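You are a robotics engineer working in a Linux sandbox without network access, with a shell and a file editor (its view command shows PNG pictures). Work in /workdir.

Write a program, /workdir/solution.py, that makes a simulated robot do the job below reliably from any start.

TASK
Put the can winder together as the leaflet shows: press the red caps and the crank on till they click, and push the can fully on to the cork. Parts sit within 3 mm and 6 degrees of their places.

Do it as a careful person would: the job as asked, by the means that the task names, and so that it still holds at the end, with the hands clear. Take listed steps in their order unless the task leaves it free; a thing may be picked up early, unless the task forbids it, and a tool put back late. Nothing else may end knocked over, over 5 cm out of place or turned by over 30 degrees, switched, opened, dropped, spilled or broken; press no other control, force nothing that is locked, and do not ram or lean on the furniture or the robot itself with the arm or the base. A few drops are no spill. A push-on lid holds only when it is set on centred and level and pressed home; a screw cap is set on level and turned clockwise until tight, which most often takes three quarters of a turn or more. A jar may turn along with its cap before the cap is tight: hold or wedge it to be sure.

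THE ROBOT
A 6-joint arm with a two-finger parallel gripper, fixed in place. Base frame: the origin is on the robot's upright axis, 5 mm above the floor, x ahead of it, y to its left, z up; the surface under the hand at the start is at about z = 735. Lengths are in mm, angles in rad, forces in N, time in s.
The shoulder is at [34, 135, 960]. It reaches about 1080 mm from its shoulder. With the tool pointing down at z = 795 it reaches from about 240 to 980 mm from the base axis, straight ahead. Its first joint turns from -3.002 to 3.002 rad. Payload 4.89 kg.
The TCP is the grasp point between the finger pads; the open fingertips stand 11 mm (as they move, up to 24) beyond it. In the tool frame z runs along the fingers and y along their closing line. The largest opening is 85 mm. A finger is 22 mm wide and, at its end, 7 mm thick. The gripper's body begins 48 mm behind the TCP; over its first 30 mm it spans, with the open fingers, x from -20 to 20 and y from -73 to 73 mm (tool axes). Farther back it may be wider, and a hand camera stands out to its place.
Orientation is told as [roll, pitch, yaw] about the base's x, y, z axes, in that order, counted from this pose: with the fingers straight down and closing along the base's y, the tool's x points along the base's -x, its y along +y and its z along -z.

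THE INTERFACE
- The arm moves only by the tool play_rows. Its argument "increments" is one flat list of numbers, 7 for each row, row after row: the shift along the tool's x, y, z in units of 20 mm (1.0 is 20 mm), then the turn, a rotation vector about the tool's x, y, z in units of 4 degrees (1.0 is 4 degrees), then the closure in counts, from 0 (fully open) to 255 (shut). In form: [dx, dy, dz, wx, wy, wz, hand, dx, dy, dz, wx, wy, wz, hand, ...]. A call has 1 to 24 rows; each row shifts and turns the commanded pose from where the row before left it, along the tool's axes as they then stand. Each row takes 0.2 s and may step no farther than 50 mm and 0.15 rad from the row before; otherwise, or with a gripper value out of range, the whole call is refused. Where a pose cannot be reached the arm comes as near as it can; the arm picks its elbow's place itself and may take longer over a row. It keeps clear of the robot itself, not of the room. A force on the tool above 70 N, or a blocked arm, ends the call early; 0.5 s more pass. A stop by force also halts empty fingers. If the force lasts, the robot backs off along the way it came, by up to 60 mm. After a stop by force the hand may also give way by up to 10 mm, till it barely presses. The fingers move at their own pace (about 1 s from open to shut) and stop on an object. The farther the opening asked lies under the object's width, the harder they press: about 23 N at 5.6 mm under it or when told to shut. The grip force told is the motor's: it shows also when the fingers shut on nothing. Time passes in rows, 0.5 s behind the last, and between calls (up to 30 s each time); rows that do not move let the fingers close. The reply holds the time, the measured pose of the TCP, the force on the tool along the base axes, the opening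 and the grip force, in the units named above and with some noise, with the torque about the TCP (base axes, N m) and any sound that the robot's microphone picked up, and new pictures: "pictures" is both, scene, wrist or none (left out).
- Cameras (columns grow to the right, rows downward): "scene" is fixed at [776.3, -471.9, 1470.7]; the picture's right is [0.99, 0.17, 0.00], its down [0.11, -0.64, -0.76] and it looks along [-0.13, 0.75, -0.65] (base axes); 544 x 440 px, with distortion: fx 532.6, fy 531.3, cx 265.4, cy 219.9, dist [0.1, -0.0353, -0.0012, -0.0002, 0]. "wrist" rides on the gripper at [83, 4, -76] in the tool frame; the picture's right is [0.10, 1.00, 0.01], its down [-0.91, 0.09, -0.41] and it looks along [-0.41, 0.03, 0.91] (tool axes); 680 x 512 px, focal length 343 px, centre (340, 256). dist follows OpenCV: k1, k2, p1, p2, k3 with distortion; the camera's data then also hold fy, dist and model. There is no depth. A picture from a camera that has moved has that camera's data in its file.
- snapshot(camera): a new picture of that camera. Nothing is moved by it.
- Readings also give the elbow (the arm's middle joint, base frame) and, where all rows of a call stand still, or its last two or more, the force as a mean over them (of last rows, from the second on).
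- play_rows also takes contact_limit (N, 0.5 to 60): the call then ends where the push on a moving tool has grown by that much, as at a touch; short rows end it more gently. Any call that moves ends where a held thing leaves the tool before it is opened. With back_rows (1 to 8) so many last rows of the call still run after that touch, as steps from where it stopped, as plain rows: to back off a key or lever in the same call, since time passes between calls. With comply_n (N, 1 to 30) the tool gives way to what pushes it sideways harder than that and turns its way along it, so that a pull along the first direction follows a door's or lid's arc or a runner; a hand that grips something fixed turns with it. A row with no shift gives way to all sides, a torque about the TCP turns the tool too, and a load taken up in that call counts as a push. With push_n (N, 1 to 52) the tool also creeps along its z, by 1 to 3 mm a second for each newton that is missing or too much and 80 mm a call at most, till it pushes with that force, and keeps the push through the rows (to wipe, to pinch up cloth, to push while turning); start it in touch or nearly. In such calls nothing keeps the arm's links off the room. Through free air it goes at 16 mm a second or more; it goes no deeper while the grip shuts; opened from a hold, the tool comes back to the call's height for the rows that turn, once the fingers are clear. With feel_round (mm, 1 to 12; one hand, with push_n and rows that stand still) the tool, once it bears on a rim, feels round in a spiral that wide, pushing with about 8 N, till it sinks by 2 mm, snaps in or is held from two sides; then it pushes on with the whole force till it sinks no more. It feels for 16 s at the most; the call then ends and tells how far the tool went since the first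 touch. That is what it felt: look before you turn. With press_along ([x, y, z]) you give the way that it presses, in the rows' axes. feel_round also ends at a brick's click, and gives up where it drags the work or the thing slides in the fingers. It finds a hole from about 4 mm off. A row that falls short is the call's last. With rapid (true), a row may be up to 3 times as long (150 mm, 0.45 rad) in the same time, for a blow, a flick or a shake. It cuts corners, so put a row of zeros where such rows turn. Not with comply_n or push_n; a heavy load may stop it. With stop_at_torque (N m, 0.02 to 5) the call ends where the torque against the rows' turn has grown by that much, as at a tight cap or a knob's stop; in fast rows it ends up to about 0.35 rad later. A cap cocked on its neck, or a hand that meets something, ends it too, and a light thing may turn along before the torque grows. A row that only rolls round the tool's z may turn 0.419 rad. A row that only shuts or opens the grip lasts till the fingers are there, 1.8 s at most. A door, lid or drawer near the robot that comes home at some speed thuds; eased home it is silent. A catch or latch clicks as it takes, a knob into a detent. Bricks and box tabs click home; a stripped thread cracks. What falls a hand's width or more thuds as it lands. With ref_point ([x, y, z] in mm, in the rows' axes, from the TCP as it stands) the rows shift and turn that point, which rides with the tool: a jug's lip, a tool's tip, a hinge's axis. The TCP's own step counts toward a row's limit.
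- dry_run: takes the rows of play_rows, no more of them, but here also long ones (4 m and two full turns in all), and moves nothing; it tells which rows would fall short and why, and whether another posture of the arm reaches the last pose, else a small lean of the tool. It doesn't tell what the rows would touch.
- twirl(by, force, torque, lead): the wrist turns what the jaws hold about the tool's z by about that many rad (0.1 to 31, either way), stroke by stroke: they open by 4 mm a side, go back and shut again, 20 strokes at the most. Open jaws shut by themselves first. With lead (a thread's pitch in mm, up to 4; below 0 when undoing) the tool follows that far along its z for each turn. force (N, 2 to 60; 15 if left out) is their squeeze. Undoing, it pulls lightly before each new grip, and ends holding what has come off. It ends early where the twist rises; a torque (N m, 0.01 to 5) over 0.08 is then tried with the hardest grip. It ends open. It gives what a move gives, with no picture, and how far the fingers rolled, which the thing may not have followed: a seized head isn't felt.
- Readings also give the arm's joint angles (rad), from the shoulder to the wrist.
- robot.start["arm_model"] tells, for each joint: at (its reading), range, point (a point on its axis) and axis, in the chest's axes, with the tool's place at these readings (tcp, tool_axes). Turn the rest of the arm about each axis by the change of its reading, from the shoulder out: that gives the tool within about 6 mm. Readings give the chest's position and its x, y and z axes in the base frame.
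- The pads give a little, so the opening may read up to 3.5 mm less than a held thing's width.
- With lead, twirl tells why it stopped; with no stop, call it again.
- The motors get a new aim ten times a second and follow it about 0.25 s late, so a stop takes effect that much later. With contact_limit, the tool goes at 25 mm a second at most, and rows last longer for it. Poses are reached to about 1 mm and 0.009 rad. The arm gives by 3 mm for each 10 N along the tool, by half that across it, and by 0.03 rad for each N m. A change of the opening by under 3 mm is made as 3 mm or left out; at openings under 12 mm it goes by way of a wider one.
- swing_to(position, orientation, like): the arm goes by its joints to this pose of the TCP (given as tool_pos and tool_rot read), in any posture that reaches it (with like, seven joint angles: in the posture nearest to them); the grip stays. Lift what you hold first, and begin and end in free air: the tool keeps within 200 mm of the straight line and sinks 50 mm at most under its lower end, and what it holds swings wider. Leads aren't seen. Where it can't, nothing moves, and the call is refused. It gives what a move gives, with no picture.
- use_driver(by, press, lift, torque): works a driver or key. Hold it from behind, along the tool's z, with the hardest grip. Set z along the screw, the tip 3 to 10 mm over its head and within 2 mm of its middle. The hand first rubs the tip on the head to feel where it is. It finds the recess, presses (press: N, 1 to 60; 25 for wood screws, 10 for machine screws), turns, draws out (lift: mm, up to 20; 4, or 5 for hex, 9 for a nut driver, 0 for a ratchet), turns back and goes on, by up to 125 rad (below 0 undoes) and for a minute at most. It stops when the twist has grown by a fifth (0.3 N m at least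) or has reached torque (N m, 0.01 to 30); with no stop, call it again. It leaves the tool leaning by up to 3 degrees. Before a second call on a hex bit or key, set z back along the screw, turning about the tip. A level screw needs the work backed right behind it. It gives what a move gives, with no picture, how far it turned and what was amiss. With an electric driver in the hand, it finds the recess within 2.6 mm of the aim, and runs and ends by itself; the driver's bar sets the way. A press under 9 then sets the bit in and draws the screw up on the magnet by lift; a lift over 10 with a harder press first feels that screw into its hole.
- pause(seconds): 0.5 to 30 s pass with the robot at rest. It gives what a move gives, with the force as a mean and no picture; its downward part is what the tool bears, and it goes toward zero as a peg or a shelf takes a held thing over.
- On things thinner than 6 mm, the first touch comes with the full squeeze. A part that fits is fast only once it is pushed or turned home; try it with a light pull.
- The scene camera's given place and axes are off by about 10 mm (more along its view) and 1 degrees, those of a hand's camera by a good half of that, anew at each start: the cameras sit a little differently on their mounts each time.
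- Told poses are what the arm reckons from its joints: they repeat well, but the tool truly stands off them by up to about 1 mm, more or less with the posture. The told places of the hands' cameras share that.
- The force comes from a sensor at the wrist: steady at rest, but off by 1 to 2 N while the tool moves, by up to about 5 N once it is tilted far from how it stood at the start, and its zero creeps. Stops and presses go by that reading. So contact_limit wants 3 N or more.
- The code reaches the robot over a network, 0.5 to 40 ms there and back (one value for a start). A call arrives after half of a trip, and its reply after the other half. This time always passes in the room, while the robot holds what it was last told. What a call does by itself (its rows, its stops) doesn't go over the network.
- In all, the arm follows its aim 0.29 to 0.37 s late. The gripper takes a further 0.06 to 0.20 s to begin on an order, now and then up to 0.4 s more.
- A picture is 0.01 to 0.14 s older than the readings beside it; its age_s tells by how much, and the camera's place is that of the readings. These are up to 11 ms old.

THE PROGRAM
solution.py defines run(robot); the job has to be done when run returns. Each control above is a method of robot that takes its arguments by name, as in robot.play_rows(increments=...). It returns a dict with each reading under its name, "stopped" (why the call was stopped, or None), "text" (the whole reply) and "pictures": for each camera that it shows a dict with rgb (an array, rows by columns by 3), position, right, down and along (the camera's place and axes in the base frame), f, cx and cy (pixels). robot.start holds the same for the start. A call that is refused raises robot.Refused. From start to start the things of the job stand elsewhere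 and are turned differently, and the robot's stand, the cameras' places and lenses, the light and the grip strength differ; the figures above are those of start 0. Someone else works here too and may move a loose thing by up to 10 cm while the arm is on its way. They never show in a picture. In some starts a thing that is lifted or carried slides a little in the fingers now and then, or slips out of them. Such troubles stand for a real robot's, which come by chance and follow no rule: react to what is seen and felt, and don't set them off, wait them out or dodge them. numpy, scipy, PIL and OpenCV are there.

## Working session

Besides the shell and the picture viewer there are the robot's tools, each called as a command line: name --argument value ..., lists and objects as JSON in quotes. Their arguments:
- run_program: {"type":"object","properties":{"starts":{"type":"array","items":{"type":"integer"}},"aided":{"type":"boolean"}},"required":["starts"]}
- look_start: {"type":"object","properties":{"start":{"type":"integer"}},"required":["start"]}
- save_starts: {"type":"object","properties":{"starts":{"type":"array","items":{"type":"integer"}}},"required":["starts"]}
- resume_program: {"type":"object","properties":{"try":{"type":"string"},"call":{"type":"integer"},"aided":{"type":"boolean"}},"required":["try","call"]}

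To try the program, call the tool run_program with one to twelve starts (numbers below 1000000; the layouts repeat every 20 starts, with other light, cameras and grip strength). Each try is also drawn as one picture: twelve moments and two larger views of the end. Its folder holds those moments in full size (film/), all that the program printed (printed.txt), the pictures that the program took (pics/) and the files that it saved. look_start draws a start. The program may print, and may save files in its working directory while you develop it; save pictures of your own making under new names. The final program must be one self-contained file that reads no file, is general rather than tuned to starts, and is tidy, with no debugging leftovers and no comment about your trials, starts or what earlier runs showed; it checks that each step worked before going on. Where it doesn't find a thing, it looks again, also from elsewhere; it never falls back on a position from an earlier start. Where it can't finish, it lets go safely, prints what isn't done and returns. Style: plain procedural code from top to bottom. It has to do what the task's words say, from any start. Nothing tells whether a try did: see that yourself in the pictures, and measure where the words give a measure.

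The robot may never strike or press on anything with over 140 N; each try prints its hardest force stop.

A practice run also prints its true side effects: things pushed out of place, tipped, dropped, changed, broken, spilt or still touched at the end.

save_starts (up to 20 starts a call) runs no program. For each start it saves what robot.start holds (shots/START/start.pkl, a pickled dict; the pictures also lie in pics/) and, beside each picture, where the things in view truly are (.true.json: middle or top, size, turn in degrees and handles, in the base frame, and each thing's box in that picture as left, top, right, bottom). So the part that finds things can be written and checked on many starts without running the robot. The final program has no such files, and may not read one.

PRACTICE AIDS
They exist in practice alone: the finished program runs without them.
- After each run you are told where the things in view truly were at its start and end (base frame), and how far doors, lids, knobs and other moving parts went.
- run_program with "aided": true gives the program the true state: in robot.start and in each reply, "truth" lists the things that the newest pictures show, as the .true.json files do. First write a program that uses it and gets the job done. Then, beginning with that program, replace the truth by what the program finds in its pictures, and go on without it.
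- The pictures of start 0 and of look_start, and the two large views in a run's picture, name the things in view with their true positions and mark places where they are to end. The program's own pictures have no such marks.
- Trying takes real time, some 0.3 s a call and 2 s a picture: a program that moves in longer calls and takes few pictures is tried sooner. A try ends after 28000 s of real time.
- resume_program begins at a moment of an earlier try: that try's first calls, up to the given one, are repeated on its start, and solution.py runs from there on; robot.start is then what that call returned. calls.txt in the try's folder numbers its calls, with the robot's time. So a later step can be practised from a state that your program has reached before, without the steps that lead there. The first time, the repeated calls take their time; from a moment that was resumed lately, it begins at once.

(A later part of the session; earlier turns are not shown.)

```bash
cd /workdir && cat src/50_arm.py src/80_grips.py
```

```text
# ---------------------------------------------------------------- the arm and what is in its way

TOOL_DOWN = pose(axes=np.diag([-1.0, 1.0, -1.0]))
FULL_OPENING = 85
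SAG = 25  # room left under a carried part, in case it slides down between the pads


def arm_sizes(start):
    model = start["arm_model"]
    points, axes = np.array(model["point"]), np.array(model["axis"])
    across = axes[1]
    links = [norm(np.cross(points[b] - points[a], across)) for a, b in ((1, 3), (3, 4))]
    return SimpleNamespace(origin=points[0] + start["chest position"], length=sum(links),
                           offset=(points[5] - points[0]) @ across, wrist=abs((points[6] - points[5]) @ axes[5]),
                           tool=(np.array(model["tcp"]) - points[5]) @ axes[6], roll=model["range"][6][1])


def arm_posture(job, position, pointing):
    """How far the arm is stretched for a tool that points this way, and the direction of its last link."""
    arm = job.arm
    wrist = position - arm.tool * pointing - arm.origin
    swing = heading(wrist) - np.arcsin(min(1, arm.offset / np.hypot(*wrist[:2])))
    across = np.array([-np.sin(swing), np.cos(swing), 0])
    link = unit(np.cross(pointing, across))
    return norm(wrist - arm.wrist * link - arm.offset * across), link


def wrist_roll(job, T):
    link = arm_posture(job, T[:3, 3], T[:3, 2])[1]
    return np.arctan2(T[:3, 1] @ link, -T[:3, 0] @ link)


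def spare_reach(job, T):
    return job.arm.length - arm_posture(job, T[:3, 3], T[:3, 2])[0]


def reachable(job, T):
    return 12 < spare_reach(job, T) < 0.72 * job.arm.length and abs(wrist_roll(job, T)) < job.arm.roll - 0.15


def drawn_in(job, T):
    """The pose, moved toward the robot if it is beyond reach."""
    inward = unit((job.arm.origin - T[:3, 3]) * [1, 1, 0])
    for _ in range(3):
        T = shifted(T, inward * max(0, 10 - spare_reach(job, T)))
    return T


def straight_path(job, start, end, step=45):
    """Poses, one for each row, from start to end; the wrist turns the way that keeps it inside its range."""
    rolls = wrist_roll(job, start), wrist_roll(job, end)
    count = 1
    while True:
        path = [start]
        for t in np.arange(1, count) / count:
            between = start * (1 - t) + end * t
            position, pointing, roll = between[:3, 3], unit(between[:3, 2]), np.interp(t, (0, 1), rolls)
            link = arm_posture(job, position, pointing)[1]
            x = -np.cos(roll) * link - np.sin(roll) * np.cross(pointing, link)
            path.append(drawn_in(job, pose(position, np.c_[x, np.cross(pointing, x), pointing])))
        path.append(end)
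        steps = [inverse(a) @ b for a, b in zip(path, path[1:])]
        excess = max(max(norm(s[:3, 3]) / step, norm(rotvec_of(s)) / 0.14) for s in steps)
        if excess <= 1 or count > 150:
            return path[1:]
        count = max(count + 1, int(count * excess))


def fingertip(opening):
    """How far the fingertips stand beyond the TCP; they swing forward as they close."""
    return min(24.5, np.sqrt(57.2 ** 2 - (opening / 2 - 5) ** 2) - 32.2)


def hand_boxes(opening):
    """The hand as boxes (lowest corner, highest corner) in the tool's frame, the fingers first."""
    tip, gap = fingertip(opening), opening / 2
    boxes = []
    for half, inner, outer, back, front in ((11, gap, gap + 8, tip - 7, tip), (11, gap, gap + 15, tip - 38, tip - 7),
                                            (19, gap, gap + 23, tip - 50, tip - 38),
                                            (20, gap - 15, gap + 32, -80, min(tip - 50, -35))):
        boxes += [[(-half, inner, back), (half, outer, front)], [(-half, -outer, back), (half, -inner, front)]]
    boxes += [[(-20, -64, -105), (20, 64, -48)], [(-42, -42, -200), (42, 42, -76)],
              [(-66, -22, -120), (-30, 22, -55)], [(55, -27, -125), (116, 27, -62)],
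              [(-65, -65, -310), (65, 65, -185)]]
    return np.array(boxes, float)


def box_corners(boxes):
    picks = np.array(list(itertools.product((0, 1), repeat=3)))
    return boxes[:, picks, np.arange(3)]


def bodies(job, but=()):
    """Shape and pose of all things whose place is known."""
    return [(thing.shape, thing.pose) for thing in job.things
            if thing.pose is not None and thing is not job.held and not any(thing is other for other in but)]


def obstacles(job, but=()):
    return np.vstack([np.zeros((0, 3))] + [apply(T, shape["skin"]) for shape, T in bodies(job, but)])


def clearance(T, boxes, points, least=25):
    """Least distance, up to a given one, between the points and the boxes that ride with the pose T."""
    local = apply(inverse(T), points)
    local = local[((local > boxes[:, 0].min(0) - least) & (local < boxes[:, 1].max(0) + least)).all(1)]
    for low, high in boxes:
        beyond = np.maximum(low - local, local - high).clip(0)
        least = np.sqrt((beyond ** 2).sum(1).min(initial=least ** 2))
        if least == 0:
            break
    return least


def ground_height(job, points, rim=0):
    """Height of the work board or else of the table under the points."""
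    local = apply(inverse(job.board), points)
    on_board = (abs(local[..., :2]) < job.shapes["board"]["high"][:2] + rim).all(-1)
    return job.board[2, 3] - np.where(on_board, 0, BOARD_THICKNESS * job.scale)


def ground_clearance(job, T, boxes):
    corners = apply(T, box_corners(boxes))
    return (corners[..., 2] - ground_height(job, corners, rim=3)).min()


def read(job, reply):
    """Takes in a reply. A pop means that a clip has come undone."""
    job.reply, heard = reply, str(reply.get("heard"))
    job.tool = pose(reply["tool_pos"], Rotation.from_euler("xyz", reply["tool_rot"]).as_matrix()) @ TOOL_DOWN
    job.clicked |= "snap" in heard or "click" in heard
    for thing in job.things:
        if "pop" in heard and (thing.kind == "cap" or (thing.kind == "crank" and thing is job.held)):
            DEBUG('POP')
            thing.home = False


def play(job, path, rest=0, pictures=None, **options):
    """Runs the tool's commanded pose along a path and lets it rest for some rows. Tells whether it went all the way."""
    poses = [job.aim] + path + [(path or [job.aim])[-1]] * rest
    steps = [inverse(a) @ b for a, b in zip(poses, poses[1:])]
    rows = np.array([[*step[:3, 3] / 20, *rotvec_of(step) / (4 * DEG), job.closure] for step in steps])
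    for first in range(0, len(rows), 24):
        if pictures and first + 24 >= len(rows):
            options["pictures"] = pictures
        try:
            read(job, job.robot.play_rows(increments=rows[first:first + 24].ravel().tolist(), **options))
        except job.robot.Refused:
            DEBUG('REFUSED')
            job.aim = poses[first]
            return False
        if job.reply["stopped"]:
            DEBUG('stopped', job.reply['stopped'][:60])
            job.aim = job.tool
            return False
    job.aim = poses[-1]
    return True


def move(job, target, step=45, **options):
    return play(job, straight_path(job, job.aim, target, step), **options)


def trim_aim(job):
    """In free air the tool stands about where it is commanded; this keeps the reckoning of that pose true."""
    error = inverse(job.aim) @ job.tool
    distance, angle = norm(error[:3, 3]), norm(rotvec_of(error))
    share = 0.35 if distance < 1.5 and angle < 0.015 else 1
    job.aim = job.aim @ pose(share * error[:3, 3]) @ turn(share * rotvec_of(error))


def settle(job, target, point=(0, 0, 20)):
    """Moves to a nearby pose, until a point that rides with the tool is just where it should be.

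    Tells whether the way was free; at a touch it goes back."""
    start = job.aim
    for _ in range(4):
        if norm(apply(job.tool, point) - apply(target, point)) < 0.5 and abs(job.tool - target)[:3, :3].max() < 0.01:
            break
        if not move(job, target, step=5, rest=1, contact_limit=6):
            move(job, start, step=10, rest=1)
            return False
        trim_aim(job)
    return True


def path_through(job, corners, step=45):
    legs = [(a, b) for a, b in zip(corners, corners[1:]) if not np.allclose(a, b, atol=1e-3)]
    return [T for a, b in legs for T in straight_path(job, a, b, step)]


def part_boxes(part):
    return np.array([[solid.min(0), solid.max(0)] for solid in part.shape["solids"]])


def moving_boxes(job, opening, sags=(0, SAG)):
    """The hand and what it holds."""
    movers = [(np.eye(4), hand_boxes(opening))]
    if job.held is not None:
        movers += [(shifted(job.hold, job.down_at_grip * sag), part_boxes(job.held)) for sag in sags]
    return movers


def room_at(job, T, movers, points):
    """How much room the hand and its load have at the pose T."""
    return min(min(clearance(T @ place, boxes, points), ground_clearance(job, T @ place, boxes))
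               for place, boxes in movers)


def intrusions(T, movers, points):
    """How deep each point near the hand and its load is inside a zone of 6 mm round them."""
    depths = []
    for place, boxes in movers:
        local = apply(inverse(T @ place), points)
        local = local[((local > boxes[:, 0].min(0) - 6) & (local < boxes[:, 1].max(0) + 6)).all(1), None]
        depths.append(np.minimum(local - boxes[:, 0], boxes[:, 1] - local).min(2).max(1) + 6)
    return np.concatenate(depths).clip(0)


def way_out(job, T, movers, points):
    """The pose beside T, or T itself, from which the hand and its load can rise without catching under anything.

    Also tells whether that way is really clear."""
    def trial(shift, limit):
        aside = shifted(T, shift)
        shifts = [*np.linspace(0, shift, int(norm(shift) / 10) + 1), *(shift + np.outer(range(10, 220, 10), Z))]
        cost, deepest = 2 * norm(shift), []
        if shift.any() and not (reachable(job, aside) and inside_room(job, aside)):
            cost = np.inf
        for by in itertools.takewhile(lambda _: cost < limit, shifts):
            depths = intrusions(shifted(T, by), movers, points)
            cost += (depths ** 2).sum()
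            deepest.append(depths.max(initial=0))
        return cost, aside, deepest

    best = trial(np.zeros(3), np.inf)
    for length, way in itertools.product((20, 45, 75, 110), circle(Z, 0, 1, sides=24)):
        best = min(best, trial(way * length, best[0]), key=lambda outcome: outcome[0])
    _, aside, deepest = best
    if norm(aside - T) or max(deepest) > max(6, deepest[0] + 1): DEBUG('WAYOUT', best[0], (aside - T)[:3, 3], deepest[0], max(deepest))  # DEBUG
    return aside, max(deepest) <= max(7, deepest[0] + 1)


def plan_route(job, start, end, opening):
    """The lowest route, up, across and down, that keeps clear of things, or else the one that keeps clearest."""
    points, movers = obstacles(job), moving_boxes(job, opening)
    feet = [way_out(job, T, moving_boxes(job, opening, [0]), points)[0] for T in (start, end)]
    rooms = [room_at(job, T, movers, points) - 1 for T in feet]
    trials = []
    for height in max(start[2, 3], end[2, 3]) + np.arange(0, 260, 20):
        corners = [feet[0], *(drawn_in(job, shifted(T, Z * (height - T[2, 3]))) for T in feet), feet[1]]
        shortfall = 0
        for T in path_through(job, corners, step=20):
            wanted = min([22] + [least + 0.5 * norm((T - foot)[:2, 3]) + 50 * abs(T - foot)[:3, :3].max()
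                                 for foot, least in zip(feet, rooms)])
            shortfall = max(shortfall, wanted - room_at(job, T, movers, points))
        trials.append((shortfall, height, corners))
        if shortfall == 0:
            break
    if min(trials)[0]: DEBUG('ROUTE shortfall', min(trials)[0], min(room_at(job, T, movers[:2], points) for T in path_through(job, min(trials)[2], 10)))  # DEBUG
    return path_through(job, [start, *min(trials)[2], end])


def travel(job, target, **options):
    opening = max(job.reply["grip_width"], FULL_OPENING * (1 - job.closure / 255))
    arrived = play(job, plan_route(job, job.aim, target, opening), rest=1, **options)
    trim_aim(job)
    return arrived


# ---------------------------------------------------------------- planning grips

# For each kind of part, the ways to hold it: the point between the pads, the closing line, the width there,
# how far the fingertips should reach beyond the point, and a demerit.
GRIPS = {
    "post": [((0, 0, 88), Y, 44, 12, 0), ((0, 0, 86), X, 20, 12, 0.3),
             ((0, 0, 60), Y, 44, 10, 1), ((0, 0, 60), X, 20, 10, 1.3), ((0, 0, 20), Y, 44, 10, 3)],
    "spindle": [((96, 0, 0), Y, 19.8, 10, 0), ((66, 0, 0), Y, 19.8, 10, 3), ((175, 0, 0), Y, 43, 12, 12)],
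    "cap": [((0, 0, 8.3), Y, 50.8, 6, 0), ((0, 0, 10), X, 26.8, 7.5, 1.5)],
    "crank": [((-17, 0, -22.4), Z, 68.8, 9, 0), ((-30.6, 0, -CRANK_THROW), X, 41.2, 9, 1.5),
              ((-15, 0, -8), Y, 24, 10, 1.5), ((-25, 0, -CRANK_THROW), Y, 24.2, 9, 3)],
    "can": [((40, 0, 0), Y, 50, 12, 0)],
    "guide": [((0, 0, 56), Y, 17.8, 10, 0), ((0, 0, 56), X, 28, 10, 0),
              ((0, 0, 18), Y, 17.8, 10, 3), ((0, 0, 18), X, 28, 10, 3)],
    "spool": [((0, 0, 40), Y, 52, 12, 0)],
}
STEEPEST = 62 * DEG
APPROACH, LIFT, HOVER = 45, 40, 7


def grips(job, part):
    """All grips on the part, each with the tool's pose in the part's frame."""
    found = []
    for point, closing, width, depth, demerit in GRIPS[part.kind]:
        width *= job.scale
        for y, angle, short in itertools.product((closing, -closing), np.arange(0, 360, 7.5), (0, 0.4, 0.75, 1, 1.15)):
            T = pose(np.array(point) * job.scale, np.c_[np.cross(y, np.roll(y, 1)), y, np.roll(y, 1)])
            T = T @ turn(Y * angle * DEG) @ pose(Z * (depth * (1 - short) - fingertip(width)))
            lever = norm(np.cross(np.array(point) * job.scale - part.shape["middle"], part.pose[2, :3]))
            found.append(SimpleNamespace(tool=T, width=width, demerit=demerit + 2 * short + lever / 20))
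    return found


def equals(part, T, order=None):
    """The poses that the part's symmetry makes the same as T."""
    kind = KINDS[part.kind]
    order = order or kind["order"]
    return [T @ turn(kind["axis"] * 2 * np.pi * k / order) for k in range(order)]


def wrist_is_clear(job, T, points):
    """Whether the arm's last link keeps off the table and the things on it."""
    link = arm_posture(job, T[:3, 3], T[:3, 2])[1]
    joint = apply(T, -Z * job.arm.tool) - job.arm.wrist * link
    return joint[2] > job.board[2, 3] + 85 and norm(points - joint, axis=1).min() > 85


def tightness(job, T, width, sweep, points):
    """How cramped the hand is at the pose T, round a thing this wide, and when shifted from there by each of sweep.

    Gives a demerit, infinite where the hand doesn't fit, and the opening to come or go with."""
    if not (ground_clearance(job, T, hand_boxes(width)[:4]) > 1 and ground_clearance(job, T, hand_boxes(width)[4:]) > 5
            and reachable(job, T) and inside_room(job, T) and wrist_is_clear(job, T, points)):
        return np.inf, None
    best = np.inf, None
    for margin, demerit in ((4, 1), (9, 0)):
        opening, room = min(FULL_OPENING, width + 2 * margin), 10
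        boxes = np.vstack([hand_boxes(opening), hand_boxes(width)[:2]])
        for by in [np.zeros(3), *sweep]:
            room = clearance(shifted(T, by), boxes, points, room)
            if room < 1.5:
                return best
        best = min(best, (demerit + ((10 - room) / 3.5) ** 2, opening))
    return best


def best_hand(job, grip, poses, sweep, points):
    """The best of the part's poses for the hand to be at with this grip: demerit, that pose and the opening."""
    tools = np.array(poses) @ grip.tool
    tilts = np.arccos(np.clip(-tools[:, 2, 2], -1, 1))
    best = np.inf, None, None
    for k in np.argsort(tilts):
        demerit = (tilts[k] / (25 * DEG)) ** 2
        if tilts[k] > STEEPEST or demerit >= best[0]:
            break
        cramp, opening = tightness(job, tools[k], grip.width, [-tools[k, :3, 2] * APPROACH, *sweep], points)
        demerit += cramp + 0.1 * wrist_roll(job, tools[k]) ** 2 + max(0, 25 - spare_reach(job, tools[k])) / 10
        if demerit < best[0]:
            best = demerit, poses[k], opening
    return best


def can_lift(job, part, grip, T, points):
    """Whether the part, gripped so at the pose T, can be taken away without catching on anything."""
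    movers = [(np.eye(4), hand_boxes(grip.width)), (inverse(grip.tool), part_boxes(part))]
    return way_out(job, shifted(T @ grip.tool, Z * HOVER), movers, points)[1]


def plan_transfer(job, part, starts, goals, sweep=(), skews=((0, 0, 0),)):
    """The best grip that takes the part from one of the starts to one of the goals, or None.

    The hand may come to the part turned by one of the skews, which the part follows as the fingers close."""
    points = obstacles(job, but=[part, job.work_board])
    ups = [np.array(poses)[:, 2, :3] for poses in (starts, goals)]
    ranked = []
    for grip in grips(job, part):
        tilts = np.array([np.arccos((-up @ grip.tool[:3, 2]).max().clip(-1, 1)) for up in ups])
        if tilts.max() <= STEEPEST:
            ranked.append((grip.demerit + ((tilts / (25 * DEG)) ** 2).sum(), grip))
    plan, least = None, np.inf
    for bound, grip in sorted(ranked, key=lambda entry: entry[0]):
        if bound >= least:
            break
        tips = grip.tool @ pose(Z * fingertip(grip.width))
        skewed = [T @ tips @ turn(skew) @ inverse(tips) for T in starts for skew in skews]
        taking, start, opening = best_hand(job, grip, skewed, [Z * LIFT], points)
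        if taking >= least or clearance(grip.tool, hand_boxes(grip.width)[8:], part.shape["skin"]) < 4:
            continue
        putting, goal, release = best_hand(job, grip, goals, sweep, points)
        if grip.demerit + taking + putting < least and can_lift(job, part, grip, start, points):
            least = grip.demerit + taking + putting
            plan = SimpleNamespace(grip=grip, start=start, goal=goal, opening=opening, release=release, demerit=least)
    return plan


def free_spot(job, part):
    """A roomy, level spot near the base at which to set a part down."""
    cells = apply(job.board, grid(np.arange(-330, 331, 30), np.r_[-220, -75:76:25])).reshape(-1, 3)
    cells[:, 2] = ground_height(job, cells)
    points = obstacles(job, but=[part, job.work_board])[::3, :2]

    def merit(cell):
        room = norm(points - cell[:2], axis=1).min()
        reach = spare_reach(job, shifted(TOOL_DOWN, cell))
        return min(room, 130) - 0.05 * norm(cell - job.base.pose[:3, 3]) - max(0, abs(reach - 270) - 150)

    return max(cells, key=merit)


def plan_stopover(job, part, goals, sweep):
    """A transfer to a free spot from which the fewest further grips take the part to one of the goals, or None."""
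    spot, starts = free_spot(job, part), equals(part, part.pose)
    untried = {k: [shifted(resting_pose(job, part, up, yaw * DEG), spot) for yaw in range(0, 360, 30)]
               for k, up in enumerate(KINDS[part.kind]["ups"])}
    stages = [(goals, sweep)]
    for stage in stages:
        for k, rests in list(untried.items()):
            onward = plan_transfer(job, part, rests, *stage)
            if onward:
                plan = plan_transfer(job, part, starts, [onward.start]) or plan_transfer(job, part, starts, rests)
                DEBUG('stopover', k, len(stages), onward.demerit, plan and plan.demerit)
                if plan:
                    return plan
                stages.append((untried.pop(k), ()))
    rests = [T for poses, _ in stages[1:] for T in poses]
    for lean, twist in ((7, 0), (7, 12), (14, 20)) if rests else ():
        skews = np.unique(block((-lean, 0, lean), (0,), (-twist, 0, twist)), axis=0) * DEG
        plan = plan_transfer(job, part, starts, rests, skews=skews)
        DEBUG('SKEWED', lean, twist, plan and plan.demerit)
        if plan:
            return plan
    return None


def plan_nudge(job, part):
    """For a part that no grip can take: a pose for the shut fingers behind it, and their shift toward more room."""
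    points = obstacles(job, but=[part, job.work_board])
    skin, middle = apply(part.pose, part.shape["skin"]), middle_of(part)
    standing = points[points[:, 2] > skin[:, 2].min() + 3]
    walls, floor_plan = KDTree(standing), KDTree(standing[:, :2])
    core, pushes = middle + 0.7 * (skin - middle), []
    for way in circle(Z, 0, 1, sides=24):
        lengths = itertools.takewhile(lambda by: walls.query(core + way * by)[0].min() > 3, range(5, 61, 5))
        length = max(lengths, default=0)
        room = floor_plan.query((skin + way * length)[:, :2])[0].clip(0, 80).mean()
        if length > 10:
            pushes.append((room + min(0, spare_reach(job, shifted(TOOL_DOWN, middle + way * length))), length, way))
    low = np.r_[middle[:2], skin[:, 2].min() + 5]
    for _, length, way in sorted(pushes, key=lambda push: -push[0]):
        for lean, toward, roll, back in itertools.product((0, 20, 40, 55), range(0, 360, 45), range(4), (14, 26)):
            T = pose(low + way * (((skin - middle) @ way).min() - back) + Z * 10 * np.sin(lean * DEG))
            T = T @ turn(Z * (heading(way) + toward * DEG)) @ turn(-Y * lean * DEG) @ turn(Z * roll * np.pi / 2)
            T, shift = T @ TOOL_DOWN @ pose(-Z * fingertip(0)), way * (length + back - 10)
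            if (tightness(job, T, 0, [shift, shift / 2, -T[:3, 2] * APPROACH], points)[0] < np.inf
                    and clearance(T, hand_boxes(0), skin) > 2):
                return T, shift
    return None
```

```bash
cd /workdir && cat src/82_handle.py src/85_steps.py src/87_mend.py src/90_run.py
```

```text
# ---------------------------------------------------------------- taking and setting down


def aim_fingers(job, opening):
    """Sets the opening that the fingers take during the next move."""
    job.closure = int(np.clip(round(255 * (1 - opening / FULL_OPENING)), 0, 255))


def set_fingers(job, opening):
    aim_fingers(job, opening)
    play(job, [], rest=2)


def force(job):
    return np.array(job.reply.get("mean force", job.reply["force"]))


def gripping(job):
    return job.reply["grip_width"] > 3 and job.reply["finger_force"] > 5


def holding(job):
    """Whether the part is still between the fingers. If it is not, it is expected somewhere under them."""
    part = job.held
    if part is not None and not gripping(job):
        set_fingers(job, 0)
    if part is not None and not gripping(job):
        DEBUG('LOST', part.kind, job.reply['stopped'])
        T = job.tool @ job.hold
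        middle = apply(T, part.shape["middle"])
        part.pose, job.held = shifted(T, Z * (surface_height(job, middle) + 15 - middle[2])), None
        move(job, shifted(job.aim, Z * 40), step=15, rest=5)
    return job.held is not None


def take_hold(job, part, plan, refit=True):
    """Closes the planned grip on a located part, unless it has been moved meanwhile. Tells whether it holds."""
    grip, target = plan.grip, plan.start @ plan.grip.tool
    aim_fingers(job, plan.opening)
    if not travel(job, target @ pose(-Z * APPROACH), pictures="wrist" if refit else None):
        return False
    if refit:
        T, quality = fit_pose(part.shape, part.pose, [hand_view(job)], (2, 2, 0.3, 0.003, 0.003, 0.02),
                              others=bodies(job, but=[part, job.work_board]))
        DEBUG('pregrasp', quality, np.round(offset(part, T, part.pose), 1))
        SHOW(job, [hand_view(job)], part, T)
        if quality < PLAUSIBLE:
            return False
        target = T @ inverse(part.pose) @ target
    settle(job, target @ pose(-Z * APPROACH))
    move(job, target, step=5, contact_limit=5)
    DEBUG('at grasp', (inverse(target) @ job.tool)[:3, 3], force(job))
    if norm((job.tool - target)[:3, 3]) < 3:
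        error = inverse(target) @ job.tool
        hold = inverse(grip.tool @ pose(error[:3, 3] * [1, 0, 1]) @ turn(rotvec_of(error) * Y))
        set_fingers(job, grip.width - 3.5)
        if job.reply["finger_force"] < 35:
            set_fingers(job, job.reply["grip_width"] - 8)
        DEBUG('closed', job.reply['grip_width'], grip.width, job.reply['finger_force'], force(job))
        if gripping(job) and abs(job.reply["grip_width"] - grip.width + 0.5) < 3:
            job.held, job.hold, job.width, job.down_at_grip = part, hold, grip.width, -job.tool[2, :3]
            return True
        set_fingers(job, plan.opening)
    DEBUG('MISGRASP')
    move(job, target @ pose(-Z * APPROACH), step=15)
    return False


def lift(job):
    """Raises the part just taken, drawing it out first if something is over it."""
    raised = shifted(job.aim, Z * HOVER)
    aside, _ = way_out(job, raised, moving_boxes(job, job.width, [0]), obstacles(job))
    play(job, path_through(job, [job.aim, raised, aside, shifted(aside, Z * (LIFT - HOVER))], step=10))


def let_go(job):
    """Opens the fingers a little and draws the hand back along them."""
    job.held.pose, job.held = job.tool @ job.hold, None
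    set_fingers(job, job.width + 9)
    move(job, job.aim @ pose(-Z * APPROACH), step=12)
    trim_aim(job)


def sight_in(job, target, way):
    """Brings the held part short of where the hand's target has it, and looks how it and the base sit now."""
    near = shifted(target, Z * SAG - way * 12)
    asides = [shifted(near, Z * 15 + near[:3, :3] @ (x, y, 0) * [1, 1, 0]) for x in (18, -18) for y in (18, -18)]
    points, movers, views = obstacles(job), moving_boxes(job, job.width), []
    for T in (max(asides, key=lambda T: min(15, room_at(job, T, movers, points)) * reachable(job, T)), near):
        if holding(job) and not travel(job, T, pictures="wrist") and holding(job):
            travel(job, T, pictures="wrist")
        if not holding(job):
            return
        views.append(hand_view(job))
    hold, quality = fit_hold(job, views)
    if quality > PLAUSIBLE:
        job.hold = hold
    track_base(job, views[1:])


def set_down(job, T=None):
    """Sets the held part down at the pose T, or else on a free spot, and lets go once it is borne."""
    part = job.held
    if T is None:
        spot, grip = free_spot(job, part), SimpleNamespace(tool=inverse(job.hold), width=job.width)
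        rests = [E for up in KINDS[part.kind]["ups"] for yaw in range(0, 360, 30)
                 for E in equals(part, shifted(resting_pose(job, part, up, yaw * DEG), spot))]
        T = best_hand(job, grip, rests, [], obstacles(job, but=[job.work_board]))[1]
        if T is None:
            T = uprighted(pose(spot, job.tool[:3, :3]), -Z, spot) @ job.hold
            T = shifted(T, Z * (spot[2] - apply(T, part.shape["corners"])[:, 2].min()))
    sight_in(job, shifted(T @ inverse(job.hold), Z * 20), -Z)
    if holding(job):
        move(job, shifted(T @ inverse(job.hold), Z * 20), step=15, rest=1)
        move(job, shifted(job.aim, -Z * 50), step=3, contact_limit=4)
    if holding(job):
        let_go(job)


def nudge(job, part):
    """Pushes a part out of a cramped place with the shut fingers. Tells whether there was a way to try that."""
    plan = plan_nudge(job, part)
    DEBUG('NUDGE', plan and plan[1])
    if plan is None:
        return False
    start, shift = plan
    above = start @ pose(-Z * APPROACH)
    aim_fingers(job, 0)
    if travel(job, above):
        if move(job, start, step=5, contact_limit=5):
            move(job, shifted(start, shift), step=4, contact_limit=5)
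            move(job, start, step=10)
        move(job, above, step=12)
    return True


# ---------------------------------------------------------------- the leaflet's steps

SOCKET_DEPTH, SLOT_DEPTH = SLAB_TOP - SOCKET_FLOOR, POST_HEIGHT - SLOT_FLOOR
CAP_HEIGHT = SOCKET_FLOOR + POST_HEIGHT - CAP_SKIRT
SPINDLE_TIP = np.array([*np.mean(POST_SOCKETS, axis=0), SOCKET_FLOOR + SLOT_FLOOR + SHAFT_RADIUS]) - X * SLEEVE_MIDDLE
GENTLE, MODERATE, FIRM = 7, 14, 56

# A step's seat is in the base's frame. The part goes on along `way` over `stretch`. Once it is within `entered`
# of its seat it can't be caught on a rim, and is pushed with up to `force`.
Step = namedtuple("Step", "name kind seat way stretch entered force")
STEPS = (
    Step("post at the can's end", "post", (*POST_SOCKETS[1], SOCKET_FLOOR), -Z, SOCKET_DEPTH, 10, GENTLE),
    Step("post at the crank's end", "post", (*POST_SOCKETS[0], SOCKET_FLOOR), -Z, SOCKET_DEPTH, 10, GENTLE),
    Step("spindle", "spindle", SPINDLE_TIP, -Z, SLOT_DEPTH + 4, 10, GENTLE),
    Step("cap at the crank's end", "cap", (*POST_SOCKETS[0], CAP_HEIGHT), -Z, CAP_SKIRT, 5, FIRM),
    Step("cap at the can's end", "cap", (*POST_SOCKETS[1], CAP_HEIGHT), -Z, CAP_SKIRT, 5, FIRM),
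    Step("crank", "crank", SPINDLE_TIP + X * COLLAR_FACE, X, COLLAR_FACE, 4, MODERATE),
    Step("can", "can", SPINDLE_TIP + X * CAN_MOUTH, -X, CORK_END - CAN_MOUTH, 48, MODERATE),
    Step("twine guide", "guide", (*GUIDE_SOCKET, SOCKET_FLOOR), -Z, SOCKET_DEPTH, 10, GENTLE),
    Step("spool", "spool", (*SPOOL_PIN, SLAB_TOP), -Z, PIN_TOP - SLAB_TOP, 12, GENTLE))

# The push fits, each with the place in its frame for the end of the shut fingers when they press it.
PRESS_POINTS = {"cap": (0, 0, CAP_TOP), "crank": (-30.8, 0, -8), "can": (83.3, 0, -10)}


def seat_of(job, step):
    return job.base.pose @ pose(np.array(step.seat) * job.scale)


def way_of(job, step):
    return job.base.pose[:3, :3] @ step.way


def mounted(job, kind=None):
    """The parts that are on the base, in the order of their steps."""
    return [part for step in STEPS for part in job.things if part.step is step and kind in (None, part.kind)]


def seat_error(job, step, T):
    """How far a part at the pose T is off the step's seat, along the base's axes."""
    return (inverse(seat_of(job, step)) @ T)[:3, 3]


def is_on(job, step, part, T):
    """Whether the part, at the pose T, is on the step's seat; a push fit needn't be home."""
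    error, degrees = seat_error(job, step, T), offset(part, seat_of(job, step), T)[1]
    if part.kind in ("crank", "can"):
        return (-15 < -error @ step.way < step.stretch + 3 and np.hypot(*error[1:]) < 9
                and angle_between(T[:3, 0], job.base.pose[:3, 0]) < 15 * DEG)
    return (abs(error) < (8, 4, 5 if part.kind == "cap" else 3)).all() and degrees < 9


def push_home(job, step, part, target, extra=0):
    """Pushes the part toward the hand's target, yielding sideways, and notes whether it went home.

    Caps and crank click. The can slides with an even drag, and is home where the push rises above that.
    Tells whether the part has gone on."""
    way, downward, drag, sidesteps = way_of(job, step), step.way[2] < 0, 0, 0
    beyond = -3 if part.kind == "cap" else -8 if downward else -18
    play(job, [], rest=2)
    free, job.clicked = force(job), False
    move(job, shifted(target, -3 * way), step=4, contact_limit=6, rest=2)
    for _ in range(70):
        load, short = force(job) - free, (target - job.tool)[:3, 3] @ way
        push, sideways = -load @ way, load - way * (load @ way)
        DEBUG('push', (job.tool - target)[:3, 3] @ job.base.pose[:3, :3], load @ job.base.pose[:3, :3], job.reply.get('heard'), job.reply['grip_width'])
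        limit = step.force + extra if short < step.entered else GENTLE
        if part.kind == "can" and short > 0:
            drag = push
        elif part.kind == "can":
            limit = max(drag, 2) + 2.5 + extra
        if push > limit and short > step.entered and norm(sideways) > 0.12 * push and sidesteps < 3:
            sidesteps += 1
            move(job, shifted(job.tool, 0.8 * unit(sideways) - way), rest=2)
        elif job.clicked or push > limit or short < beyond or (job.held is part and not gripping(job)):
            break
        else:
            advance = np.clip(short / 4, 2 if downward else 1, 3)
            giving = 0.12 * unit(sideways) * max(0, norm(sideways) - 1)
            play(job, [shifted(job.aim, advance * way + giving)], rest=2)
    if part.kind == "can":
        part.home = push > limit and short < 0
    elif part.kind == "crank":
        part.home = job.clicked
    else:
        part.home = job.clicked or (push > step.force and abs(short) < 3)
    move(job, job.tool, step=4, rest=1)
    return job.clicked or (short < step.entered and (short > beyond or push > 3))


def fit_on(job, step, plan):
    """Carries the held part to its seat and pushes it on; where it catches, tries again a little to the side.

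    Tells whether it is on, still in the hand."""
    part, variant = job.held, inverse(seat_of(job, step)) @ plan.goal
    lead = step.stretch * job.scale + HOVER

    def hand_at(back, aside=(0, 0)):
        way, closing = way_of(job, step), job.tool[:3, 1]
        across = unit(np.cross(way, closing if abs(way @ closing) < 0.7 else Z))
        shift = aside[0] * across + aside[1] * np.cross(across, way) - way * back
        return shifted(seat_of(job, step) @ variant @ inverse(job.hold), shift)

    for asides in ([(0, 0)], [(0, 0), (2, 0), (-2, 0)], [(0, 1.5), (0, -1.5), (4, 0), (-4, 0)]):
        sight_in(job, hand_at(lead), way_of(job, step))
        for aside in asides:
            if not holding(job) or abs(job.reply["grip_width"] - job.width) > 4:
                return False
            if tightness(job, hand_at(0), job.width, [], obstacles(job))[0] == np.inf:
                return False
            if not settle(job, hand_at(lead, aside), job.hold[:3, 3] * (part.kind != "spindle")):
                DEBUG('TOUCHED')
                break
            SAVE(job, 'hover')
            if push_home(job, step, part, hand_at(0, aside)):
                return holding(job)
            DEBUG('NOT HOME', step.name)
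            way = way_of(job, step)
            move(job, shifted(job.aim, way * ((hand_at(lead) - job.aim)[:3, 3] @ way)), step=5)
    return False


def plan_step(job, step, part):
    """A transfer to the seat, or else one to a stopover. Also tells which of the two it is."""
    goals = equals(part, seat_of(job, step), 24 if part.kind == "crank" else None)
    if part.kind == "crank":
        goals = [T for T in goals if T[2, 2] > -0.3]
    sweep = [-way_of(job, step) * (step.stretch + HOVER)]
    plan = plan_transfer(job, part, equals(part, part.pose), goals, sweep)
    return (plan, True) if plan else (plan_stopover(job, part, goals, sweep), False)


def mount(job, step):
    """Puts a part on the step's seat, starting over where it is moved or lost. Tells whether that worked."""
    loose = [thing for thing in job.things if thing.kind == step.kind and thing.step is None]
    loose.sort(key=lambda part: np.inf if part.pose is None else -middle_of(part)[2])
    for part in loose:
        for attempt in range(14):
            SAVE(job, 'attempt')
            if not locate(job, part, astray=attempt > 0):
                break
            if is_on(job, step, part, part.pose):
                part.step, part.home = step, False
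                return True
            plan, direct = plan_step(job, step, part)
            DEBUG('plan', direct, plan and (plan.demerit, plan.grip.width))
            if plan is None and not nudge(job, part):
                break
            if plan is None or not take_hold(job, part, plan):
                continue
            lift(job)
            if holding(job) and direct and fit_on(job, step, plan):
                let_go(job)
                part.step = step
                return True
            if holding(job):
                set_down(job, None if direct else plan.goal)
    return False


# ---------------------------------------------------------------- checking and mending


def refit_mounted(job, part, views):
    """Fits a mounted part, anywhere along its way on to its seat. Tells whether it is seen there."""
    step, others = part.step, bodies(job, but=[part, job.work_board])
    seat = seat_of(job, step)
    poses = [seat]
    if part.kind == "crank":
        poses = [pose(seat[:3, 3], T[:3, :3])
                 for T in best_placings(part.shape, equals(part, seat, 72), 12, views, others, keep=3, axes=seat)]
    shifts = {"can": range(-9, 70, 3), "crank": range(-18, 10, 3), "cap": range(-6, 7, 3), "spindle": range(-9, 10, 3)}
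    fits = [fit_pose(part.shape, T @ pose(X * x), views, (3, 2, 2, 0.04, 0.04, 0.04), (6, 4, 2.5, 2), others, seat)
            for T in poses for x in shifts.get(part.kind, (-2, 0, 2))]
    T, quality = max(fits, key=lambda fit: fit[1])
    DEBUG('check', step.name, quality, colour_share(job, part, T, views), seat_error(job, step, T), rotvec_of(inverse(seat) @ T) / DEG)
    if quality < PLAUSIBLE or colour_share(job, part, T, views) < 0.1:
        return False
    part.pose = T
    return is_on(job, step, part, T)


def is_captive(job, part):
    """Whether other parts hold this one in, so that it mustn't be lifted."""
    above = {"post": ["spindle"], "spindle": ["cap", "crank", "can"]}.get(part.kind, [])
    return any(mounted(job, kind) for kind in above)


def inspect(job):
    """Looks the winder over. A part that isn't on its seat counts as loose again; one that stands off, as not home."""
    aim_fingers(job, FULL_OPENING)
    missing = mounted(job)
    for bearings, dip in (((30, 90, 150), 50), ((10, 60, 120, 170), 38)):
        if missing:
            views = look_around(job, apply(job.base.pose, (-20, -20, 80)), 260, bearings, dip, lowest=120)
            track_base(job, views)
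            missing = [part for part in missing[::-1] if not refit_mounted(job, part, views)][::-1]
    mounted(job) and SHOW(job, views, mounted(job)[-1], mounted(job)[-1].pose); FINAL(job)  # DEBUG
    for part in missing[::-1]:
        DEBUG('MISSING', part.kind)
        part.home = False
        if not is_captive(job, part):
            part.step = None
    for part in mounted(job):
        error = seat_error(job, part.step, part.pose)
        if part.kind in ("crank", "can"):
            error = error - X * spindle_shift(job)
        if part.kind not in PRESS_POINTS:
            part.home = not any(part is other for other in missing)
        elif -error @ part.step.way > 2:
            DEBUG('STANDS_OFF', part.kind, error)
            part.home = False


def spindle_shift(job):
    """How far the spindle is off the middle of its end play."""
    return sum(seat_error(job, part.step, part.pose)[0] for part in mounted(job, "spindle"))


def crank_angle(job):
    """How far the crank, if it is on, is turned from hanging straight down."""
    return sum(rotvec_of(inverse(job.base.pose) @ part.pose)[0] for part in mounted(job, "crank"))


def is_askew(job, leeway=1):
    """Whether the posts lean, the spindle is off the middle or the crank doesn't hang down."""
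    tops = [apply(inverse(seat_of(job, post.step)) @ post.pose, Z * POST_HEIGHT)[0] for post in mounted(job, "post")]
    DEBUG('askew?', np.array(tops), spindle_shift(job), crank_angle(job) / DEG)
    return (np.abs(tops).max(initial=0) > 1.5 * leeway or abs(spindle_shift(job)) > 1.2 * leeway
            or abs(crank_angle(job)) > 5.2 * DEG * leeway)


def upright_hand(job, part, T, point, width, sweep=()):
    """The better way round for fingers that point down the z axis of the pose T and end at a point of its frame.

    Gives the tool's pose in that frame, or None if the hand doesn't fit there."""
    points = obstacles(job, but=[part, job.work_board])
    tools = [pose(point) @ turn(Y * lean * DEG) @ turn(Z * yaw) @ TOOL_DOWN @ pose(-Z * fingertip(width))
             for lean in (0, -10, 10) for yaw in (0, np.pi)]
    demerits = [best_hand(job, SimpleNamespace(tool=tool, width=width), [T], sweep, points)[0] + 50 * abs(tool[0, 2])
                for tool in tools]
    return tools[np.argmin(demerits)] if min(demerits) < np.inf else None


def press(job, part, attempt):
    """Presses a part that is on its seat home with the shut fingers."""
    step, way = part.step, way_of(job, part.step)
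    error = job.base.pose[:3, :3] @ seat_error(job, step, part.pose)
    home, back = shifted(seat_of(job, step), error - way * (error @ way)), way * (error @ way - 12)
    tool = upright_hand(job, part, home, np.array(PRESS_POINTS[part.kind]) * job.scale, 0, [back])
    DEBUG('PRESS', part.kind, tool is not None)
    aim_fingers(job, 0)
    if tool is not None and travel(job, shifted(home @ tool, back)):
        settle(job, shifted(home @ tool, back))
        push_home(job, step, part, home @ tool, extra=2 * attempt + 3 * (part.kind == "can"))
        move(job, shifted(home @ tool, back), step=6)


def true_up(job, spindle):
    """Takes the spindle by its sleeve, centres it and rolls it to and fro, which lets the posts stand up.

    The roll ends with the crank hanging down, or nearer to that."""
    seat, width = seat_of(job, spindle.step), 2 * SLEEVE_RADIUS * job.scale
    roll = np.clip(crank_angle(job) / 2, -20 * DEG, 20 * DEG)
    start = pose(spindle.pose[:3, 3], seat[:3, :3]) @ turn(X * roll)
    tool = upright_hand(job, spindle, start, (SLEEVE_MIDDLE * job.scale, 0, -9), width)
    DEBUG('TRUE_UP', tool is not None)
    plan = SimpleNamespace(start=start, grip=SimpleNamespace(tool=tool, width=width), opening=width + 20)
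    if tool is None or not take_hold(job, spindle, plan, refit=False):
        return
    centred = shifted(job.aim, -seat[:3, 0] * seat_error(job, spindle.step, job.tool @ job.hold)[0])
    axle = apply(centred @ job.hold, X * SLEEVE_MIDDLE * job.scale)
    move(job, centred, step=2)
    turns = np.interp(np.arange(1, 23), (0, 5, 15, 22), np.array([0, 12 * DEG - roll, -12 * DEG - roll, -2 * roll]))
    play(job, [nudged(centred, np.r_[0, 0, 0, seat[:3, 0] * angle], axle) for angle in turns], rest=2)
    DEBUG('rolled', force(job) @ seat[:3, :3], job.reply.get('heard'))
    let_go(job)


def mend(job):
    """Inspects the winder, presses what isn't home and sets straight what is askew, until all is right."""
    tried = []
    while True:
        inspect(job)
        SAVE(job, 'inspected')
        chores = [part for part in mounted(job) if part.kind in PRESS_POINTS and not part.home]
        chores += mounted(job, "spindle") if is_askew(job) else []
        part = next((part for part in chores if tried.count(part.step.name) < 3), None)
        if part is None:
            return
        if part.kind == "spindle":
            true_up(job, part)
        else:
            press(job, part, tried.count(part.step.name))
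        tried.append(part.step.name)


# ---------------------------------------------------------------- the job


def find_work_place(job):
    """Finds the board, the base and the loose parts. Tells whether the base was found."""
    start = hand_view(job)
    job.mount = inverse(job.tool) @ start["camera"]
    scene, views = make_view(job.robot.start["pictures"]["scene"]), [start]
    for _ in range(3):
        job.board = rough_board(job, [scene] + [correct_view(job, view, 10) for view in views])
        job.things = []
        for x in (-90, 90):
            make_thing(job, "leaflet", job.board @ pose((x, 120, -BOARD_THICKNESS)))
        views = [correct_view(job, view, 8) for view in survey_views(job, SURVEY)]
        base = calibrate(job, views)
        if base is not None:
            views = [correct_view(job, view) for view in views]
            map_fixtures(job, base, views)
            for kind in ("spindle", "can", "guide", "cap", "cap", "crank", "spool", "post", "post"):
                part = make_thing(job, kind)
                quality, T = search(job, part, views, base[:3, 3])[0]
                part.pose = T if quality > PLAUSIBLE else None
            return True
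    return False


def assemble(job):
    """Takes the steps in order; one that fails, or whose part has come off again, is taken anew."""
    failures = 0
    for _ in range(2 * len(STEPS)):
        step = next((step for step in STEPS if all(part.step is not step for part in job.things)), None)
        DEBUG('=====', step and step.name)
        if step is None or failures == 2:
            return
        failures += not mount(job, step)
        mend(job)


def withdraw(job):
    """Leaves the hand empty, open and well above the work."""
    if holding(job):
        set_down(job)
    aim_fingers(job, FULL_OPENING)
    move(job, drawn_in(job, shifted(job.aim, Z * max(0, job.board[2, 3] + 280 - job.aim[2, 3]))), rest=3)


def report(job):
    undone = [step.name for step in STEPS if not any(part.step is step and part.home for part in job.things)]
    if undone:
        print("Not done:", "; ".join(undone))
    elif is_askew(job, leeway=2):
        print("All parts are on, but the spindle and its posts could not be set straight.")
    else:
        print("The can winder is assembled.")


def run(robot):
    robot = Counted(robot)  # DEBUG
    job = SimpleNamespace(robot=robot, arm=arm_sizes(robot.start), scale=0.965, shapes=kit_shapes(0.965),
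                          camera_error=np.eye(4), closure=0, things=[], held=None, clicked=False)
    read(job, robot.start)
    job.aim = job.tool
    if find_work_place(job):
        assemble(job)
    else:
        print("The winder's base was not found.")
    withdraw(job)
    report(job)
```

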